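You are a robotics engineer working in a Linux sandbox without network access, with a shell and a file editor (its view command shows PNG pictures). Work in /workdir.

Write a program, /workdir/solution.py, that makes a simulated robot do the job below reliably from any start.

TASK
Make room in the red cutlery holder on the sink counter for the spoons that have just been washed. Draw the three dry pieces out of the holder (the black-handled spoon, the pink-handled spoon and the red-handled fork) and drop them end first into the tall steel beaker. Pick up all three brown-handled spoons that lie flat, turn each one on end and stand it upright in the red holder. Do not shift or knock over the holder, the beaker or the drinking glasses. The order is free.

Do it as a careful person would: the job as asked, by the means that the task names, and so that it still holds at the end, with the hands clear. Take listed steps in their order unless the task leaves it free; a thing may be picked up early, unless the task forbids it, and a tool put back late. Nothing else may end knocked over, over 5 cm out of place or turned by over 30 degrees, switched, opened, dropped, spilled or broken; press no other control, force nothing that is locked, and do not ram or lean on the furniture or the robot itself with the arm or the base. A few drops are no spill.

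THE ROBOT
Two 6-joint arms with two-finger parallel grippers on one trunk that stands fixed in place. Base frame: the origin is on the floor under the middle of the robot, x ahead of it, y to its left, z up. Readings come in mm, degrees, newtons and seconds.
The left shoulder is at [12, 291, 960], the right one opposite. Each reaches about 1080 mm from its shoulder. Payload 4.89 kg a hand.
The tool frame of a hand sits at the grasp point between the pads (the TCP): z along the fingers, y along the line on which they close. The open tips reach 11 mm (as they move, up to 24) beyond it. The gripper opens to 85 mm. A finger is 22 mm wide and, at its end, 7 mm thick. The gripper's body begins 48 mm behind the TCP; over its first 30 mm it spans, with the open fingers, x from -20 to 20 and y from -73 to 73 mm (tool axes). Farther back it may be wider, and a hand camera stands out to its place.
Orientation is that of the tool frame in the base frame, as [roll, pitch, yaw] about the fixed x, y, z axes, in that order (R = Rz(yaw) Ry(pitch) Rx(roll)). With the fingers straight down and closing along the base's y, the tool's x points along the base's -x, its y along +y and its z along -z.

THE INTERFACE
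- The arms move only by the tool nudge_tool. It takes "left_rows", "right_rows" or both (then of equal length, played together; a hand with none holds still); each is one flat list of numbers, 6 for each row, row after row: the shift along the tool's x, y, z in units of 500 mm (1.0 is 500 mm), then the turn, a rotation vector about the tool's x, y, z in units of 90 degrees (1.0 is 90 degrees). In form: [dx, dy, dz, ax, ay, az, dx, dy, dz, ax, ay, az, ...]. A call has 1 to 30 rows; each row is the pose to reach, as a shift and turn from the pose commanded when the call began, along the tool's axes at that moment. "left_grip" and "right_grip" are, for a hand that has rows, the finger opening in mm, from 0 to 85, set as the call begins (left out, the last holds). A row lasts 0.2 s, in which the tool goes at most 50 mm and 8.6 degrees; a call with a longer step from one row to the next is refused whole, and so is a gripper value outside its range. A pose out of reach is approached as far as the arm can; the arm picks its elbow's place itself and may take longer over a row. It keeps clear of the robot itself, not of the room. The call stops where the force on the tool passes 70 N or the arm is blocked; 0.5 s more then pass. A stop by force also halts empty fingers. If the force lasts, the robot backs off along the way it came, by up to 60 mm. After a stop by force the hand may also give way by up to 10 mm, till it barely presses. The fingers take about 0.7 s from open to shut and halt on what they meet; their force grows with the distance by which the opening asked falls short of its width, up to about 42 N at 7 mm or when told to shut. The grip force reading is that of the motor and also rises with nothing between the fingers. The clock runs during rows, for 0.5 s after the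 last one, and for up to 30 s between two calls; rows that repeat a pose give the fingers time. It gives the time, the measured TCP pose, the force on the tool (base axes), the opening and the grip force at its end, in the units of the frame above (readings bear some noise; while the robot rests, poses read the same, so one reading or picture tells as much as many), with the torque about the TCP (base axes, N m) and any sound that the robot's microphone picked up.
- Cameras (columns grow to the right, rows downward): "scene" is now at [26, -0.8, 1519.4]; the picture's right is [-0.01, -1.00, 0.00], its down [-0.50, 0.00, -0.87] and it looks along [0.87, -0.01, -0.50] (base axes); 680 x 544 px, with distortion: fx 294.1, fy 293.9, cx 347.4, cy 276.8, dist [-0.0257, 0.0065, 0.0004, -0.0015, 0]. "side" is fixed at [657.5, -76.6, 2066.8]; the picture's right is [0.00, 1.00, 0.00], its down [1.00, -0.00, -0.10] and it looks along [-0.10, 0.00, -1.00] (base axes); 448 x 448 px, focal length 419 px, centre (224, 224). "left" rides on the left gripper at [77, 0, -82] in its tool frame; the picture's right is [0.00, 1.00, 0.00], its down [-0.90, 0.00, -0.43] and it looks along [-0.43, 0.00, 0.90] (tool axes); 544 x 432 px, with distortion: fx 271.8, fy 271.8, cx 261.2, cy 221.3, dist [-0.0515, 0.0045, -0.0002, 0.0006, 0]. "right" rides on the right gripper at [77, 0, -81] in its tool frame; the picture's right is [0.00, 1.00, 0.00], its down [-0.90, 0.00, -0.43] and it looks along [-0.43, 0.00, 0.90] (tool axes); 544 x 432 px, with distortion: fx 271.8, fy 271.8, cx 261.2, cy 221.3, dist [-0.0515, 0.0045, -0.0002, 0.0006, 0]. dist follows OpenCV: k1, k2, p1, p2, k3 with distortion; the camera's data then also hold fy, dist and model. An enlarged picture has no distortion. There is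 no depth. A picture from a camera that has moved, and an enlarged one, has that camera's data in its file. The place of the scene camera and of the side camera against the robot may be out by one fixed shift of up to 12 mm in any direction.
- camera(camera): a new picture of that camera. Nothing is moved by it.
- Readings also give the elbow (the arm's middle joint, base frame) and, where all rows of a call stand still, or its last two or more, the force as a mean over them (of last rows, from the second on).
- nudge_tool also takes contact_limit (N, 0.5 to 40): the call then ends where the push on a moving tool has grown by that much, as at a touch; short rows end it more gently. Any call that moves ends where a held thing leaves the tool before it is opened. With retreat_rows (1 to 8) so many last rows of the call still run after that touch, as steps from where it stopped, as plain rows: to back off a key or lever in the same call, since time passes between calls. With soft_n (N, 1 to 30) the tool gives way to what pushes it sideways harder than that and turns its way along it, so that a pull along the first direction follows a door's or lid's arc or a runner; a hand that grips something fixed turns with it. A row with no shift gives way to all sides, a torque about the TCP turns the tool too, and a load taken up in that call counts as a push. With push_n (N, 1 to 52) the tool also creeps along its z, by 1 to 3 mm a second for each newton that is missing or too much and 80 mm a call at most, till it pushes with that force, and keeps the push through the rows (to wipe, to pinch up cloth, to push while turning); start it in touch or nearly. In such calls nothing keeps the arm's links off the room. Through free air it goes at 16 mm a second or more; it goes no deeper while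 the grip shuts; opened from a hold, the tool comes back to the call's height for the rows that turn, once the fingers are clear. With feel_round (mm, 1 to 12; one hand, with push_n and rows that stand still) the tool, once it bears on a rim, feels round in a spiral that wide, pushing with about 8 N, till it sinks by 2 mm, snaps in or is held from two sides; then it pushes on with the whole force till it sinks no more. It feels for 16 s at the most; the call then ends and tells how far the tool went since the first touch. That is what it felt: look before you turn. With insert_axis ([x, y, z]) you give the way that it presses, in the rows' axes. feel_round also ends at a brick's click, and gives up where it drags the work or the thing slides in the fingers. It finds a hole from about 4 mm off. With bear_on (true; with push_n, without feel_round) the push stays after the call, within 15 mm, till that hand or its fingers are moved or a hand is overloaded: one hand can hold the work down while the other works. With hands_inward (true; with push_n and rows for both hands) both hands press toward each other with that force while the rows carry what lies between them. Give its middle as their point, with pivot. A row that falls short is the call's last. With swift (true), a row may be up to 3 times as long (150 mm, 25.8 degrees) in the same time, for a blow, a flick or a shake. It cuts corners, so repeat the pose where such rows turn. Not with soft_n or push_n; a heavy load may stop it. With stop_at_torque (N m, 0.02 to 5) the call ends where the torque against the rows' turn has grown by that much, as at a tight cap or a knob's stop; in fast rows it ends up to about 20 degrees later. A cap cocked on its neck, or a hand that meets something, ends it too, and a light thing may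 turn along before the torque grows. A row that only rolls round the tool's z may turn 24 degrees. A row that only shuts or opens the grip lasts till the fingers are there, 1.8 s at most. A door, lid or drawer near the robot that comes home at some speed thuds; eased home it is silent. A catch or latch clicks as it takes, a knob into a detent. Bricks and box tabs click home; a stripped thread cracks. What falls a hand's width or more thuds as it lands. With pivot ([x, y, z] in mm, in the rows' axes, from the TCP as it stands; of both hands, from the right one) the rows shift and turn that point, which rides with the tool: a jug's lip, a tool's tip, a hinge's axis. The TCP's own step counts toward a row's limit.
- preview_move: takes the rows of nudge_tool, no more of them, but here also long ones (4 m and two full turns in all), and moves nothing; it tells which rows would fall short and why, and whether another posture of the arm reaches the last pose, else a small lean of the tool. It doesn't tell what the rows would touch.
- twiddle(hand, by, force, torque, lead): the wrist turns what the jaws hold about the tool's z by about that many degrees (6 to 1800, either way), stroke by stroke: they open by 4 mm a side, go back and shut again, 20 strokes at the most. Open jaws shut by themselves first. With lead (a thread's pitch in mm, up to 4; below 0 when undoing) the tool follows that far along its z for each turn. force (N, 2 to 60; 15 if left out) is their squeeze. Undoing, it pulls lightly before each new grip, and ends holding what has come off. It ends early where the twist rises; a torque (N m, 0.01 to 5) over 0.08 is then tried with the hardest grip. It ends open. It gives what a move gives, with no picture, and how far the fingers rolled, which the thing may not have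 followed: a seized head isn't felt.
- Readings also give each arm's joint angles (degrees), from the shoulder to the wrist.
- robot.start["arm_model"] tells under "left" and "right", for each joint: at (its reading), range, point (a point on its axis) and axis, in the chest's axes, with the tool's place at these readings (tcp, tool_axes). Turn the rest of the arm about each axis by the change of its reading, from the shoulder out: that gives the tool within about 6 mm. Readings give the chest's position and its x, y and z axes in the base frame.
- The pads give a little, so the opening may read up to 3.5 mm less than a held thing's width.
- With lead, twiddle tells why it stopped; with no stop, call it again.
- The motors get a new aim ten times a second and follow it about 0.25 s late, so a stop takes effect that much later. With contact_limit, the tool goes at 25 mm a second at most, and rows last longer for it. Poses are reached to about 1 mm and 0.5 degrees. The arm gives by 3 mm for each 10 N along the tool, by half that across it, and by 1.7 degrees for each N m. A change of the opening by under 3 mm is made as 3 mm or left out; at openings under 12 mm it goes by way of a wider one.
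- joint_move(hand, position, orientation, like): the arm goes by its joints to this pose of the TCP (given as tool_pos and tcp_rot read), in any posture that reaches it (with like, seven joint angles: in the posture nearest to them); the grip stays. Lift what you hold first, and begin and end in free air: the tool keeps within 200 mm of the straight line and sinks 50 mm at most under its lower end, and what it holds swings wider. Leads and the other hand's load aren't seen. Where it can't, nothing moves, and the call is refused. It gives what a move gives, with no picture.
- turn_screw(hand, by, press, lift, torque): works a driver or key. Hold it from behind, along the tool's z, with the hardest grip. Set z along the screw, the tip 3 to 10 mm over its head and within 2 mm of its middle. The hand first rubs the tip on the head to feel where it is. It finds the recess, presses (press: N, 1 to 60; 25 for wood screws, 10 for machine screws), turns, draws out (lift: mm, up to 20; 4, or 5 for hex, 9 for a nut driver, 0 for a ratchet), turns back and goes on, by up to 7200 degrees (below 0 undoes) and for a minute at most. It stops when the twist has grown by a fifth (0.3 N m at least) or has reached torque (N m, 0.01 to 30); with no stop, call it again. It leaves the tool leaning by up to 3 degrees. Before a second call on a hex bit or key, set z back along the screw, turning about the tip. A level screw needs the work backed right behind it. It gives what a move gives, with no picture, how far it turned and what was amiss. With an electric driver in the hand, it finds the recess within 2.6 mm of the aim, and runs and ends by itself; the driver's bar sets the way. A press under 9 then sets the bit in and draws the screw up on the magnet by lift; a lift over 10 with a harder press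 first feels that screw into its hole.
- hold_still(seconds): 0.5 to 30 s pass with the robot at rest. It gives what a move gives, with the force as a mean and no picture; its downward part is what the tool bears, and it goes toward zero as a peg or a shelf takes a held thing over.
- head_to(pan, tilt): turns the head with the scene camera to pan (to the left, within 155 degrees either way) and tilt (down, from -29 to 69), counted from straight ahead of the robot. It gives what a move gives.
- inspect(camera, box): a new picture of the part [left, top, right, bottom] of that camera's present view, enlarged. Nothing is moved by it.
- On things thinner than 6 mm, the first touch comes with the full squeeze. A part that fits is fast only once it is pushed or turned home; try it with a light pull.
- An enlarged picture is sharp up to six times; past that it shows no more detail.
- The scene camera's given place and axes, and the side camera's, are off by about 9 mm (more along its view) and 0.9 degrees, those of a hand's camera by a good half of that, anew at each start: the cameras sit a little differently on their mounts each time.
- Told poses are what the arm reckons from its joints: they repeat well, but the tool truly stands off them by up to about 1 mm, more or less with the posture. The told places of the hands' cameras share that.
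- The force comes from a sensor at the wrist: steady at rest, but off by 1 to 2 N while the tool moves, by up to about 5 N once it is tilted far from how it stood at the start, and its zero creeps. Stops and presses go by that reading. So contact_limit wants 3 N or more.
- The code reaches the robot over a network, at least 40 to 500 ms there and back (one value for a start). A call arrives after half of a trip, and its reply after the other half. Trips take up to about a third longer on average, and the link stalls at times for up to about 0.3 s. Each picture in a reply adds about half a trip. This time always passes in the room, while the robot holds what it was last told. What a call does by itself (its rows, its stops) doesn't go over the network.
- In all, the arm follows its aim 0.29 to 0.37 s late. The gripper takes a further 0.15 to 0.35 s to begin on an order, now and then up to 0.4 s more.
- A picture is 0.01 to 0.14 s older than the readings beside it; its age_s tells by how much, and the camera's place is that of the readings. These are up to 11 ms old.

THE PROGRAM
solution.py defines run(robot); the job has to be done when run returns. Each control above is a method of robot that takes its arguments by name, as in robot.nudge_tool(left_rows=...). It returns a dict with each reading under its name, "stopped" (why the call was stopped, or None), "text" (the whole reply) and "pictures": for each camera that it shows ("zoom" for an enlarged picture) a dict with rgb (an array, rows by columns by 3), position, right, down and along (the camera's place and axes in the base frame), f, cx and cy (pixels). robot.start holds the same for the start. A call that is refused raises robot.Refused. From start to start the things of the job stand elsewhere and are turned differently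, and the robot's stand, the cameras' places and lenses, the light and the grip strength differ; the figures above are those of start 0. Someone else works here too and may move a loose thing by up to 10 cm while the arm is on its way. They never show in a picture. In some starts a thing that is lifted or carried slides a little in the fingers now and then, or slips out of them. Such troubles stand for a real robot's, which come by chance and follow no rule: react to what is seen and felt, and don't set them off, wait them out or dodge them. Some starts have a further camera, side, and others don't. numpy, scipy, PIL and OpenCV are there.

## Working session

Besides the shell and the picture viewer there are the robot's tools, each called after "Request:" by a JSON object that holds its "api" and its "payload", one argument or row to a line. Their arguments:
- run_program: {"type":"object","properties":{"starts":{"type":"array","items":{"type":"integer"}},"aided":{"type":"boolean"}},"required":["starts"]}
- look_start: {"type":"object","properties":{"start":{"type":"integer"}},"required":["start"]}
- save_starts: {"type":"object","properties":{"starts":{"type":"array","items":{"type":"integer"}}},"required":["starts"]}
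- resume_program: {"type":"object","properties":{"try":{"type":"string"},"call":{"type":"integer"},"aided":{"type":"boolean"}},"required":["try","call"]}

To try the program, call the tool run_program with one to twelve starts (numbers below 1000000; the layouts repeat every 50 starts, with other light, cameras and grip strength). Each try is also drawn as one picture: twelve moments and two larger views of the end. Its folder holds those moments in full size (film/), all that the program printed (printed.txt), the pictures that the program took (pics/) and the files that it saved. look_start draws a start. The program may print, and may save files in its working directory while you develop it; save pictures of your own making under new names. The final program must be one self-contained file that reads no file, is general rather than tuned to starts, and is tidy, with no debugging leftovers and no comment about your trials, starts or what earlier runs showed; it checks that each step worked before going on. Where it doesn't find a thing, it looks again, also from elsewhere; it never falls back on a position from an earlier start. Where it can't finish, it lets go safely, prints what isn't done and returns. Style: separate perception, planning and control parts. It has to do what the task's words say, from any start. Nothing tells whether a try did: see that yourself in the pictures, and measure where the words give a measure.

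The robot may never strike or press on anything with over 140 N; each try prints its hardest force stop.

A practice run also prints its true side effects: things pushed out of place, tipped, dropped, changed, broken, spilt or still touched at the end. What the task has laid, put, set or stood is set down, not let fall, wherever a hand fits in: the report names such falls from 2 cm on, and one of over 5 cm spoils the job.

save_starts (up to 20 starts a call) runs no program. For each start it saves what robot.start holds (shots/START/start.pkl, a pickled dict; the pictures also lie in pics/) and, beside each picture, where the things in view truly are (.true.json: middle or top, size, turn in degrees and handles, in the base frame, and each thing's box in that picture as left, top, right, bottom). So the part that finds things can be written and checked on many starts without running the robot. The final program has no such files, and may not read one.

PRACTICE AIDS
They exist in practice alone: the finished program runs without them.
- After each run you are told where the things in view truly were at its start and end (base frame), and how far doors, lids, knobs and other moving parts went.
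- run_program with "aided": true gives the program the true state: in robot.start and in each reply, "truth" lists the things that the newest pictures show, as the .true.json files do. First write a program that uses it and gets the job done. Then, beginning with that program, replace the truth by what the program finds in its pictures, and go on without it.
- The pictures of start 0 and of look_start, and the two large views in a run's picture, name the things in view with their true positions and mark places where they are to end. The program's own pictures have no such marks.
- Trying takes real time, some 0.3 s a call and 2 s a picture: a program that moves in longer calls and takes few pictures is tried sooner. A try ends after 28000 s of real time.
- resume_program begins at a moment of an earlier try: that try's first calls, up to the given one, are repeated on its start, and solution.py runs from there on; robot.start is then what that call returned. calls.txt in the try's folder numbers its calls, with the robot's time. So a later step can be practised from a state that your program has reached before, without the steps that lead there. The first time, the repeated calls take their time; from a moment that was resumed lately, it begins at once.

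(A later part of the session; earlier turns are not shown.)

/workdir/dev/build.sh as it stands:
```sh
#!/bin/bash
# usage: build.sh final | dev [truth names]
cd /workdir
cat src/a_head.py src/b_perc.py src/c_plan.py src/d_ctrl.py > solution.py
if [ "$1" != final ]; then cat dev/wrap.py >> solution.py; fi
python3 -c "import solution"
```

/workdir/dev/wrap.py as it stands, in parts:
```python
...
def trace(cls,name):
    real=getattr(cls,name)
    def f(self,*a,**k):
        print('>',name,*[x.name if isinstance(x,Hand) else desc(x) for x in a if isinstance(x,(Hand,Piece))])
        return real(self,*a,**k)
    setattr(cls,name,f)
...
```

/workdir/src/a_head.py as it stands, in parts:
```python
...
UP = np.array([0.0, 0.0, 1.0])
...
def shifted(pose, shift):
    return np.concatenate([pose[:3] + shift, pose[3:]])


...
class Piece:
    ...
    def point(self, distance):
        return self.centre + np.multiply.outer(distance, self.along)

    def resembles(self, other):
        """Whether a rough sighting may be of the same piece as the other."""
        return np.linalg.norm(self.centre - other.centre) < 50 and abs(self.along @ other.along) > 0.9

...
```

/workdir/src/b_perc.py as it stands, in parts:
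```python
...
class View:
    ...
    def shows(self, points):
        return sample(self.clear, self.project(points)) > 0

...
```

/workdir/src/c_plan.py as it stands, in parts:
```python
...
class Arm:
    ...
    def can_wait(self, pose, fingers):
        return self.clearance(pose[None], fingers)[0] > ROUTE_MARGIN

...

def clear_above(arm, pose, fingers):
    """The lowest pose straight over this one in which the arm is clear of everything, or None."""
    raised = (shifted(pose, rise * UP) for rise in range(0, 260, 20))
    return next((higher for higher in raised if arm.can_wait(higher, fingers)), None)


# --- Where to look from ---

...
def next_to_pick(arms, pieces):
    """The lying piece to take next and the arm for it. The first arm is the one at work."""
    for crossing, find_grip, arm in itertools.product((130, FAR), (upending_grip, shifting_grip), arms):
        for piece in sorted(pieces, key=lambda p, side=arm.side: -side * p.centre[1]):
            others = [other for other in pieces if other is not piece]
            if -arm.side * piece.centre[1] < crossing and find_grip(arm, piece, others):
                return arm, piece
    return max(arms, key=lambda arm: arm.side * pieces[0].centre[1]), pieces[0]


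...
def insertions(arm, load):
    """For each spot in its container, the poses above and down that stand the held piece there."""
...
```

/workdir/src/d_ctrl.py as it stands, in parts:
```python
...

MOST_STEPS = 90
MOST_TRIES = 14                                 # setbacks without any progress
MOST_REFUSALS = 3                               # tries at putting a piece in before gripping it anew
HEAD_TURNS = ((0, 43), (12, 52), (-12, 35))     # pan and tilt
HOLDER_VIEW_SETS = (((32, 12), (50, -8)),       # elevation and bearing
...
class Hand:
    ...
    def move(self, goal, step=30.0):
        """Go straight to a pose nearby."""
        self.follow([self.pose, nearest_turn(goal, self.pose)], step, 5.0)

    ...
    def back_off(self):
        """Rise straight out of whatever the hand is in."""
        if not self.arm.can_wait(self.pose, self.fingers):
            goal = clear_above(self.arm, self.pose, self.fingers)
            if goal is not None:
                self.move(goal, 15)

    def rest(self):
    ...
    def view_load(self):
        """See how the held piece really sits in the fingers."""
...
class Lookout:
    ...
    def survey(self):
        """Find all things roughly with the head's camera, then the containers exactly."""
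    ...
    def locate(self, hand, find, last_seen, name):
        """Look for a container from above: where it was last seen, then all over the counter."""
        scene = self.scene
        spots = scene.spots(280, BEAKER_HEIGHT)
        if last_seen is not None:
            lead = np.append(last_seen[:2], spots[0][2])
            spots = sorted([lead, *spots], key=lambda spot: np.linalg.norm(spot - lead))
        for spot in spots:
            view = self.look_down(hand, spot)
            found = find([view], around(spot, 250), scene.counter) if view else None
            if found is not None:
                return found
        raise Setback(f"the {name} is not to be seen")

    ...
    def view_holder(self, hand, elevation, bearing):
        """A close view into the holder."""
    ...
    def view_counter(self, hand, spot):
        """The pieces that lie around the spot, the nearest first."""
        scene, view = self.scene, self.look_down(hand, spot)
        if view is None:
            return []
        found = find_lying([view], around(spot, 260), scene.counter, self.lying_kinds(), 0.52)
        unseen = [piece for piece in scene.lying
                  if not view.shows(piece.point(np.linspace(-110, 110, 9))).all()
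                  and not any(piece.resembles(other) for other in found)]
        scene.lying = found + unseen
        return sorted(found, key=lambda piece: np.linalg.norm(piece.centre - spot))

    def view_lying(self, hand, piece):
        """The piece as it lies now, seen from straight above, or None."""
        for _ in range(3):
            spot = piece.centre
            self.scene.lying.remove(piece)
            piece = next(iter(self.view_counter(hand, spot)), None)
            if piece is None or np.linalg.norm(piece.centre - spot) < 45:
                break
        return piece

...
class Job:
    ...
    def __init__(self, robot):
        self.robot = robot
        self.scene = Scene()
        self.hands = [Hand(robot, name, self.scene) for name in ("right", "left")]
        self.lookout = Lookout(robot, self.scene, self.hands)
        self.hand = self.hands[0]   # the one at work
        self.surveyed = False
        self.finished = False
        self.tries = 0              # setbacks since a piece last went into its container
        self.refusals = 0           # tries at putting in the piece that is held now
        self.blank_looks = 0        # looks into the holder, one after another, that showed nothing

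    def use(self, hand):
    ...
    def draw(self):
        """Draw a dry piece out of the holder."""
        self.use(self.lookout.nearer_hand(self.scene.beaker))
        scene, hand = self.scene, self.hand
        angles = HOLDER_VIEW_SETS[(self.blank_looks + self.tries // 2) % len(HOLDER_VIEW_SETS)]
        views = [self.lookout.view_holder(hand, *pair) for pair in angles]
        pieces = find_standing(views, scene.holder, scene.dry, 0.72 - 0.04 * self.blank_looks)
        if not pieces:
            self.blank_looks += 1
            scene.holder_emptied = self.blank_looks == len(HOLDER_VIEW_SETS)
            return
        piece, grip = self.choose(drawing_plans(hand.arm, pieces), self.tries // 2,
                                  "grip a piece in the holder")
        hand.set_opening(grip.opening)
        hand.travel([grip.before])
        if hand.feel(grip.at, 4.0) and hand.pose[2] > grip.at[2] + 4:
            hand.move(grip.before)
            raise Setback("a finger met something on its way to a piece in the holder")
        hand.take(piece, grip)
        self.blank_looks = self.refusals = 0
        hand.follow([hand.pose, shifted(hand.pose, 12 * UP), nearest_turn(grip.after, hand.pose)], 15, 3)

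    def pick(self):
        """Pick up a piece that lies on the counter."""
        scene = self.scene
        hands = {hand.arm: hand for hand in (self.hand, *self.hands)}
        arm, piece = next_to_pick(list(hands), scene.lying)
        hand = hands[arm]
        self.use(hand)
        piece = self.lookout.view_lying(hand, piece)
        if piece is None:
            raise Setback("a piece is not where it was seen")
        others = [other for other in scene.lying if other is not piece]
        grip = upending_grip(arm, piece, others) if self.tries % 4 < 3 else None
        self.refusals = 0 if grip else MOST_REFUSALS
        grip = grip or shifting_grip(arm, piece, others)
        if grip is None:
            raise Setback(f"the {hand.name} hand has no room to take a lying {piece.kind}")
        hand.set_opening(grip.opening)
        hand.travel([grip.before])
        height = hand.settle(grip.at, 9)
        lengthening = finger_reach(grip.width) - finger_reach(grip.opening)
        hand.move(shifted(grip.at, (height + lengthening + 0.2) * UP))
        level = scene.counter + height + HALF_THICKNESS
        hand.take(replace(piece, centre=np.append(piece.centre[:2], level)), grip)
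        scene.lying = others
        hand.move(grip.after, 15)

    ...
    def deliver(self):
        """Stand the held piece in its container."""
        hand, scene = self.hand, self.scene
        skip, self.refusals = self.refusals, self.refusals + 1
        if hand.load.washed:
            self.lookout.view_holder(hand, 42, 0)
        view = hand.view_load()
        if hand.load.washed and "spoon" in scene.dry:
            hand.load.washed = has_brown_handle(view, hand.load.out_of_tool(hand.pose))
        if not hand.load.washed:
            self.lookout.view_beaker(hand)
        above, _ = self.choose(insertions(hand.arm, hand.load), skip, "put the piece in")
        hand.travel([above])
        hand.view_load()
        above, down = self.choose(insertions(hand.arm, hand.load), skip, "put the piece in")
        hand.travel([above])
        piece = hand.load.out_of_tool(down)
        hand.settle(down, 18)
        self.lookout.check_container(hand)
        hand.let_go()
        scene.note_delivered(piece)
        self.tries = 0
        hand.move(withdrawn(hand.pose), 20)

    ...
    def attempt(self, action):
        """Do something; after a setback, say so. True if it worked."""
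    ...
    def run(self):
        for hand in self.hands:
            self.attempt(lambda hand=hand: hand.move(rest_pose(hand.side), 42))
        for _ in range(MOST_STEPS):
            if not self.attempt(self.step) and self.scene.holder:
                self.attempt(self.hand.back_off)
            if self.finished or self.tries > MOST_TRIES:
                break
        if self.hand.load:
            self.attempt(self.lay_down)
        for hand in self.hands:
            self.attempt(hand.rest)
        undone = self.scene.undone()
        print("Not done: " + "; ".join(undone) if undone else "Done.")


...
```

View /tmp/a.png

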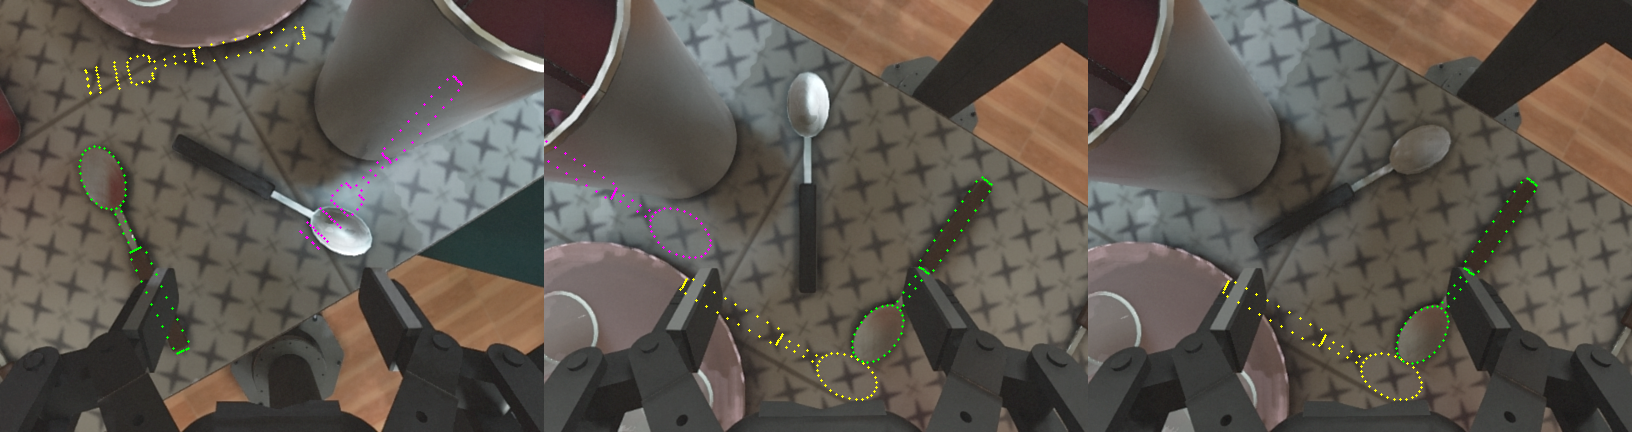

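```bash
cd /workdir && python3 - <<'E'
p='/workdir/src/d_ctrl.py'; s=open(p).read()
def rep(a,b):
    global s
    assert s.count(a)==1,a
    s=s.replace(a,b)
rep('''MOST_STEPS = 90
MOST_TRIES = 14                                 # setbacks without any progress
MOST_REFUSALS = 3                               # tries at putting a piece in before gripping it anew
''','''MOST_STEPS = 70
MOST_TRIES = 10                                 # at one step
MOST_DELIVERY_TRIES = 3                         # before the piece is laid down and gripped anew
''')
rep('''        self.tries = 0              # setbacks since a piece last went into its container
        self.refusals = 0           # tries at putting in the piece that is held now
''','''        self.tries = 0              # setbacks since a piece last came into or left the hand
''')
rep('''        self.blank_looks = self.refusals = 0
''','''        self.blank_looks = 0
''')
rep('''        self.refusals = 0 if grip else MOST_REFUSALS
''','')
rep('''        skip, self.refusals = self.refusals, self.refusals + 1
        if hand.load.washed:
            self.lookout.view_holder(hand, 42, 0)
        view = hand.view_load()
        if hand.load.washed and "spoon" in scene.dry:
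''','''        doubtful = hand.load.kind == "spoon" and "spoon" in scene.dry and scene.holder_emptied
        if hand.load.washed or doubtful:
            self.lookout.view_holder(hand, 42, 0)
        view = hand.view_load()
        if doubtful:
''')
s=s.replace('hand.load), skip, "put','hand.load), self.tries, "put')
rep('''        scene = self.scene
        if not self.surveyed:
            self.lookout.survey()
            self.surveyed = True
        elif self.hand.load and self.refusals < MOST_REFUSALS:
            self.deliver()
        elif self.hand.load:
''','''        scene, hand = self.scene, self.hand
        if not self.surveyed:
            self.lookout.survey()
            self.surveyed, self.tries = True, 0
        elif hand.load and self.tries < MOST_DELIVERY_TRIES and any(insertions(hand.arm, hand.load)):
            self.deliver()
        elif hand.load:
''')
rep('''        self.tries = 0
        hand.move(withdrawn''','''        hand.move(withdrawn''')
rep('''            if not self.attempt(self.step) and self.scene.holder:
                self.attempt(self.hand.back_off)
''','''            was_empty = self.hand.load is None
            if not self.attempt(self.step) and self.surveyed:
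                self.attempt(self.hand.back_off)
            if was_empty != (self.hand.load is None):
                self.tries = 0
''')
rep('''        if not self.arm.can_wait(self.pose, self.fingers):
            goal = clear_above(self.arm, self.pose, self.fingers)
            if goal is not None:
                self.move(goal, 15)
''','''        rise = way_up(self.arm, self.pose, np.vstack([self.fingers, self.viewing_fingers]))
        if rise:
            self.move(shifted(self.pose, rise * UP), 15)
''')
rep('''        unseen = [piece for piece in scene.lying''','''        for piece in found:
            piece.washed &= all(other.washed for other in scene.lying if other.resembles(piece))
        unseen = [piece for piece in scene.lying''')
rep('''                  if not view.shows(piece.point(np.linspace(-110, 110, 9))).all()
''','''                  if np.linalg.norm(piece.centre - spot) > 30
                  and not view.shows(piece.point(np.linspace(-110, 110, 9))).all()
''')
rep('''        if view is None:
            return []
''','''        if view is None:
            scene.lying = [piece for piece in scene.lying if np.linalg.norm(piece.centre - spot) > 30]
            return []
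''')
rep('''            self.scene.lying.remove(piece)
''','')
open(p,'w').write(s)
p='/workdir/src/c_plan.py'; s=open(p).read()
a=s.index('def clear_above'); b=s.index('# --- Where to look from')
s=s[:a]+'''def way_up(arm, pose, fingers):
    """How far the hand has to rise for the arm to be clear of everything; zero if that is no help."""
    return next((rise for rise in range(0, 260, 20) if arm.can_wait(shifted(pose, rise * UP), fingers)), 0)


'''+s[b:]
rep('''            if -arm.side * piece.centre[1] < crossing and find_grip(arm, piece, others):''','''            suited = piece.washed or arm.side * arm.scene.beaker[1] >= 0
            if suited and -arm.side * piece.centre[1] < crossing and find_grip(arm, piece, others):''')
open(p,'w').write(s)
E
dev/build.sh dev; cat > dev/res.py <<'E'
import sys,glob,re
for r in sorted(glob.glob(f'/workdir/runs/{sys.argv[1]}_*'),key=lambda r:int(r.split('start')[-1])):
    L=open(r+'/trace.txt').read().split('\n')
    print(r.split('/')[-1],' | '.join(f'{i+1}:{l[9:70]}' if l.startswith('Setback') else l[:90] for i,l in enumerate(L) if l and l[0] not in ' >'))
E
```

```text
(no output)
```

Request:
{"api": "run_program", "payload": {
  "starts": [5,7,8,10,12,14,17,20],
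  "aided": true
}}

```text
start 5: the program ran to its end; ended at 504 s after 222 calls; force stops 0; side effects: none; picture: runs/013_start5/film.png
truly, at the start (base frame, mm): spoon middle [791.0, 1.0, 1011.0], turned -1.0 degrees; steel beaker middle [615.0, -332.0, 995.0], turned 89.0 degrees; fork middle [823.0, 3.0, 1016.0], turned 0.0 degrees; spoon middle [804.0, 39.0, 1013.0], turned 16.0 degrees; spoon middle [606.0, 402.0, 927.0], turned 70.0 degrees; spoon middle [580.0, 60.0, 924.0], turned 0.0 degrees; spoon middle [608.0, -97.0, 924.0], turned -6.0 degrees
truly, at the end (base frame, mm): spoon middle [631.0, -351.0, 1014.0], turned -29.0 degrees; steel beaker middle [615.0, -332.0, 995.0], turned 89.0 degrees; fork middle [619.0, -339.0, 1015.0], turned -43.0 degrees; spoon middle [634.0, -330.0, 1014.0], turned -43.0 degrees; spoon middle [806.0, 46.0, 1015.0], turned 1.0 degrees; cutlery holder top [790.0, 15.0, 924.0], turned -90.0 degrees; spoon middle [814.0, 62.0, 1015.0], turned 0.0 degrees; spoon middle [817.0, -31.0, 1015.0], turned 0.0 degrees
Done.

start 7: the program ran to its end; ended at 434 s after 188 calls; force stops 0; side effects: none; picture: runs/013_start7/film.png
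truly, at the start (base frame, mm): spoon middle [791.0, 1.0, 1011.0], turned -1.0 degrees; steel beaker middle [550.0, -276.0, 995.0], turned -50.0 degrees; fork middle [823.0, 3.0, 1016.0], turned 0.0 degrees; spoon middle [804.0, 38.0, 1013.0], turned 16.0 degrees; spoon middle [805.0, 301.0, 927.0], turned 154.0 degrees; cutlery holder top [790.0, 20.0, 924.0], turned -90.0 degrees; spoon middle [580.0, 60.0, 924.0], turned 0.0 degrees; spoon middle [566.0, -28.0, 924.0], turned -173.0 degrees
truly, at the end (base frame, mm): spoon middle [566.0, -291.0, 1014.0], turned -23.0 degrees; steel beaker middle [550.0, -276.0, 995.0], turned -50.0 degrees; fork middle [557.0, -279.0, 1014.0], turned -31.0 degrees; spoon middle [570.0, -275.0, 1014.0], turned -34.0 degrees; spoon middle [816.0, 66.0, 1015.0], turned 0.0 degrees; cutlery holder top [791.0, 20.0, 924.0], turned -90.0 degrees; spoon middle [806.0, 51.0, 1014.0], turned 0.0 degrees; spoon middle [816.0, -27.0, 1015.0], turned 0.0 degrees
Done.

start 8: the program ran to its end; ended at 461 s after 205 calls; force stops 0; side effects: none; picture: runs/013_start8/film.png
truly, at the start (base frame, mm): spoon middle [791.0, 1.0, 1011.0], turned -1.0 degrees; steel beaker middle [631.0, -243.0, 995.0], turned 1.0 degrees; fork middle [823.0, 3.0, 1016.0], turned 0.0 degrees; spoon middle [804.0, 38.0, 1013.0], turned 16.0 degrees; spoon middle [810.0, 405.0, 927.0], turned -31.0 degrees; spoon middle [580.0, 60.0, 924.0], turned 0.0 degrees; spoon middle [509.0, -83.0, 924.0], turned -105.0 degrees
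truly, at the end (base frame, mm): spoon middle [645.0, -262.0, 1014.0], turned -27.0 degrees; steel beaker middle [631.0, -243.0, 995.0], turned 1.0 degrees; fork middle [638.0, -247.0, 1014.0], turned -31.0 degrees; spoon middle [652.0, -242.0, 1014.0], turned -35.0 degrees; spoon middle [805.0, 48.0, 1014.0], turned 0.0 degrees; cutlery holder top [790.0, 17.0, 924.0], turned -90.0 degrees; spoon middle [815.0, 63.0, 1015.0], turned 0.0 degrees; spoon middle [816.0, -32.0, 1015.0], turned 0.0 degrees
truly, parts that move: kitchen tap handle turns from 0 (shut) to 90 (open) degrees: -0 at the start, -0 to -0 on the way, -0 at the end; kitchen tap spout turns from -30 (shut) to 30 (open) degrees: 0 at the start, 0 to 0 on the way, 0 at the end
Done.

start 10: the program ran to its end; ended at 495 s after 195 calls; force stops 0; side effects: none; picture: runs/013_start10/film.png
truly, at the start (base frame, mm): spoon middle [741.0, -49.0, 1011.0], turned -1.0 degrees; steel beaker middle [484.0, -316.0, 995.0], turned -55.0 degrees; fork middle [773.0, -47.0, 1016.0], turned 0.0 degrees; spoon middle [754.0, -12.0, 1013.0], turned 16.0 degrees; spoon middle [570.0, 183.0, 927.0], turned 75.0 degrees; cutlery holder top [740.0, -30.0, 924.0], turned -90.0 degrees; spoon middle [582.0, 2.0, 924.0], turned 176.0 degrees; spoon middle [516.0, -143.0, 924.0], turned -63.0 degrees; cutlery holder middle [740.0, -30.0, 1002.0], turned -90.0 degrees; drinking glass middle [760.0, -277.0, 970.0], turned -90.0 degrees
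truly, at the end (base frame, mm): spoon middle [500.0, -333.0, 1014.0], turned -26.0 degrees; steel beaker middle [484.0, -316.0, 995.0], turned -55.0 degrees; fork middle [492.0, -319.0, 1014.0], turned -31.0 degrees; spoon middle [505.0, -314.0, 1014.0], turned -36.0 degrees; spoon middle [766.0, 17.0, 1015.0], turned -1.0 degrees; cutlery holder top [740.0, -28.0, 924.0], turned -91.0 degrees; spoon middle [765.0, -76.0, 1015.0], turned -1.0 degrees; spoon middle [755.0, -60.0, 1014.0], turned -4.0 degrees
Done.

start 12: the program ran to its end; ended at 524 s after 229 calls; force stops 0; side effects: none; picture: runs/013_start12/film.png
truly, at the start (base frame, mm): spoon middle [791.0, -49.0, 1011.0], turned -1.0 degrees; steel beaker middle [621.0, -245.0, 995.0], turned 24.0 degrees; fork middle [823.0, -47.0, 1016.0], turned 0.0 degrees; spoon middle [804.0, -11.0, 1013.0], turned 16.0 degrees; spoon middle [784.0, 203.0, 927.0], turned -1.0 degrees; spoon middle [580.0, 10.0, 924.0], turned 0.0 degrees; spoon middle [554.0, -111.0, 924.0], turned -26.0 degrees
truly, at the end (base frame, mm): spoon middle [639.0, -252.0, 1013.0], turned -37.0 degrees; steel beaker middle [621.0, -245.0, 995.0], turned 24.0 degrees; fork middle [623.0, -244.0, 1012.0], turned -30.0 degrees; spoon middle [626.0, -257.0, 1013.0], turned -49.0 degrees; spoon middle [805.0, -4.0, 1015.0], turned -2.0 degrees; spoon middle [814.0, 15.0, 1015.0], turned 0.0 degrees; spoon middle [816.0, -78.0, 1015.0], turned 0.0 degrees
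Setback: something was in the way 79 mm above the goal
Done.

start 14: the program ran to its end; ended at 582 s after 232 calls; force stops 0; side effects: none; picture: runs/013_start14/film.png
truly, at the start (base frame, mm): spoon middle [791.0, -49.0, 1011.0], turned -1.0 degrees; steel beaker middle [536.0, -249.0, 995.0], turned -150.0 degrees; fork middle [823.0, -47.0, 1016.0], turned 0.0 degrees; spoon middle [804.0, -11.0, 1013.0], turned 16.0 degrees; spoon middle [771.0, 243.0, 927.0], turned -77.0 degrees; cutlery holder top [790.0, -30.0, 924.0], turned -90.0 degrees; spoon middle [520.0, 17.0, 924.0], turned -92.0 degrees; spoon middle [554.0, -120.0, 924.0], turned 1.0 degrees
truly, at the end (base frame, mm): spoon middle [554.0, -265.0, 1015.0], turned -14.0 degrees; steel beaker middle [536.0, -249.0, 995.0], turned -150.0 degrees; fork middle [543.0, -254.0, 1014.0], turned -33.0 degrees; spoon middle [557.0, -240.0, 1015.0], turned -12.0 degrees; spoon middle [805.0, 0.0, 1014.0], turned -3.0 degrees; cutlery holder top [790.0, -30.0, 924.0], turned -90.0 degrees; spoon middle [815.0, 18.0, 1015.0], turned 1.0 degrees; spoon middle [816.0, -77.0, 1015.0], turned 0.0 degrees
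Setback: a spoon slipped out of the fingers
Done.

start 17: the program ran to its end; ended at 510 s after 205 calls; force stops 0; side effects: none; picture: runs/013_start17/film.png
truly, at the start (base frame, mm): spoon middle [791.0, 1.0, 1011.0], turned -1.0 degrees; steel beaker middle [611.0, -123.0, 995.0], turned 8.0 degrees; fork middle [823.0, 3.0, 1016.0], turned 0.0 degrees; spoon middle [804.0, 39.0, 1013.0], turned 16.0 degrees; spoon middle [715.0, 193.0, 927.0], turned 168.0 degrees; cutlery holder top [790.0, 20.0, 924.0], turned -90.0 degrees; spoon middle [580.0, 60.0, 924.0], turned 0.0 degrees; spoon middle [555.0, -22.0, 924.0], turned -7.0 degrees
truly, at the end (base frame, mm): spoon middle [631.0, -134.0, 1014.0], turned -4.0 degrees; steel beaker middle [611.0, -123.0, 995.0], turned 8.0 degrees; fork middle [617.0, -129.0, 1014.0], turned -34.0 degrees; spoon middle [630.0, -115.0, 1014.0], turned -20.0 degrees; spoon middle [816.0, 65.0, 1015.0], turned 0.0 degrees; cutlery holder top [791.0, 19.0, 924.0], turned -90.0 degrees; spoon middle [816.0, -29.0, 1015.0], turned 0.0 degrees; spoon middle [806.0, 47.0, 1015.0], turned -2.0 degrees
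Done.

start 20: the program ran to its end; ended at 439 s after 179 calls; force stops 0; side effects: none; picture: runs/013_start20/film.png
truly, at the start (base frame, mm): spoon middle [841.0, -49.0, 1011.0], turned -1.0 degrees; steel beaker middle [611.0, -397.0, 995.0], turned 100.0 degrees; fork middle [873.0, -47.0, 1016.0], turned 0.0 degrees; spoon middle [854.0, -12.0, 1013.0], turned 16.0 degrees; spoon middle [769.0, 118.0, 927.0], turned 167.0 degrees; spoon middle [667.0, -166.0, 924.0], turned 9.0 degrees; spoon middle [607.0, -19.0, 924.0], turned 106.0 degrees
truly, at the end (base frame, mm): spoon middle [628.0, -413.0, 1014.0], turned -21.0 degrees; steel beaker middle [611.0, -397.0, 995.0], turned 100.0 degrees; fork middle [618.0, -400.0, 1014.0], turned -30.0 degrees; spoon middle [630.0, -395.0, 1014.0], turned -31.0 degrees; spoon middle [866.0, 21.0, 1015.0], turned 0.0 degrees; spoon middle [855.0, -59.0, 1014.0], turned 0.0 degrees; spoon middle [866.0, -72.0, 1015.0], turned 0.0 degrees
Done.
```

```bash
cd /workdir && ls && wc -l src/*.py && cat src/a_head.py
```

```text
dev
pics
runs
shots
solution.py
src
src_v1
start0
  145 src/a_head.py
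  479 src/b_perc.py
  472 src/c_plan.py
  506 src/d_ctrl.py
 1602 total
"""Move the dry cutlery from the red holder to the beaker; stand the washed spoons in the holder.

Every piece is carried by the sides of its head, so that it goes into its container handle first.
The file has four parts: shared geometry, perception, planning and control. Lengths are in mm and
angles in degrees, in the robot's base frame unless said otherwise.
"""
import heapq
import itertools
import math
from dataclasses import dataclass, field, replace

import cv2
import numpy as np
from scipy.optimize import least_squares
from scipy.spatial.transform import Rotation

# ==================================================================================================
# Shared geometry
# ==================================================================================================

DRY_PIECES = ("spoon", "spoon", "fork")
WASHED_SPOONS = 3

COUNTER_HEIGHT = 920.0                          # nominal; measured when the cameras are calibrated
WORK_AREA = ((380.0, -620.0), (1020.0, 680.0))  # corners of the area that the arms can serve
HOLDER_HALF = np.array([50.0, 82.0])            # half depth and half width at the rim
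HOLDER_HEIGHT = 165.0
HOLDER_WALL = 4.0
HOLDER_FLOOR = 4.0
BEAKER_RADII = (47.7, 52.5)                     # inner and outer edge of the rim
BEAKER_HEIGHT = 150.0
BEAKER_FLOOR = 4.0
TRAY_RADIUS = 125.0
TRAY_HEIGHT = 20.0
GLASS_HEIGHT = 100.0
HALF_LENGTH = 92.5                              # of a piece of cutlery
HALF_THICKNESS = 4.0
HANDLE_WIDTH = 14.0
HEAD_WIDTH = {"spoon": 30.0, "fork": 19.0}      # as the fingers feel it
HEAD_THICKNESS = 5.0
HEAD_MIDDLE = 66.0                              # from the middle of the piece

WIDE_OPEN = 85.0
CAMERA_IN_TOOL = np.array([77.0, 0.0, -82.0])
CAMERA_SLANT = 25.5                             # of a hand camera, towards the fingers
SIGHT_IN_TOOL = Rotation.from_euler("y", -CAMERA_SLANT, degrees=True).apply((0.0, 0.0, 1.0))
UP = np.array([0.0, 0.0, 1.0])
FINGERS_DOWN = np.diag([1.0, -1.0, -1.0])


def unit(vectors):
    return vectors / np.maximum(np.linalg.norm(vectors, axis=-1, keepdims=True), 1e-9)


def heading(yaw):
    """Level unit vector(s) for the given yaw(s)."""
    angle = np.radians(yaw)
    return np.stack([np.cos(angle), np.sin(angle), np.zeros_like(angle)], -1)


def yaw_axes(yaw):
    """Rotation matrices about the vertical."""
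    ahead = heading(yaw)
    return np.stack([ahead, np.cross(UP, ahead), np.broadcast_to(UP, ahead.shape)], -1)


def yaw_of(vector):
    return math.degrees(math.atan2(vector[1], vector[0]))


def wrap(angle):
    return (angle + 180.0) % 360.0 - 180.0


def place(points, origins, axes):
    """Points given in a body's frame, for each of many poses of that body."""
    return origins[:, None, :] + points @ np.swapaxes(axes, 1, 2)


def tool_axes(pose):
    """Tool axes of hand pose(s) [x, y, z, yaw, roll, pitch].

    At zero roll and pitch the fingers point down and the camera stands out towards the yaw.
    Pitch swings the fingers towards the yaw, which brings the camera on top.
    """
    angles = np.asarray(pose)[..., 3:] * (1, 1, -1)
    return Rotation.from_euler("ZXY", angles, degrees=True).as_matrix() @ FINGERS_DOWN


def hand_pose(position, axes):
    angles = Rotation.from_matrix(axes @ FINGERS_DOWN).as_euler("ZXY", degrees=True)
    return np.concatenate([position, angles * (1, 1, -1)])


def shifted(pose, shift):
    return np.concatenate([pose[:3] + shift, pose[3:]])


def finger_reach(opening):
    """How far the tips reach beyond the TCP; the fingers swing on 57 mm links."""
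    return 24.0 - 0.925 * (57.0 - math.sqrt(57.0 ** 2 - (opening / 2 - 5) ** 2))


@dataclass(eq=False)
class Piece:
    """A piece of cutlery. Its axes run towards the head, across the head and through its face."""
    kind: str
    centre: np.ndarray
    axes: np.ndarray
    score: float = 0.0
    washed: bool = False

    @property
    def along(self):
        return self.axes[:, 0]

    def point(self, distance):
        return self.centre + np.multiply.outer(distance, self.along)

    def resembles(self, other):
        """Whether a rough sighting may be of the same piece as the other."""
        return np.linalg.norm(self.centre - other.centre) < 50 and abs(self.along @ other.along) > 0.9

    def into_tool(self, pose):
        axes = tool_axes(pose)
        return replace(self, centre=(self.centre - pose[:3]) @ axes, axes=axes.T @ self.axes)

    def out_of_tool(self, pose):
        axes = tool_axes(pose)
        return replace(self, centre=pose[:3] + axes @ self.centre, axes=axes @ self.axes)


@dataclass(eq=False)
class Holder:
    """The cutlery holder: the middle of its rim, and the yaw of the divider in it."""
    rim: np.ndarray
    yaw: float

    def local(self, points):
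        return (points - self.rim) @ yaw_axes(self.yaw)

    def world(self, points):
        return self.rim + np.asarray(points) @ yaw_axes(self.yaw).T
```

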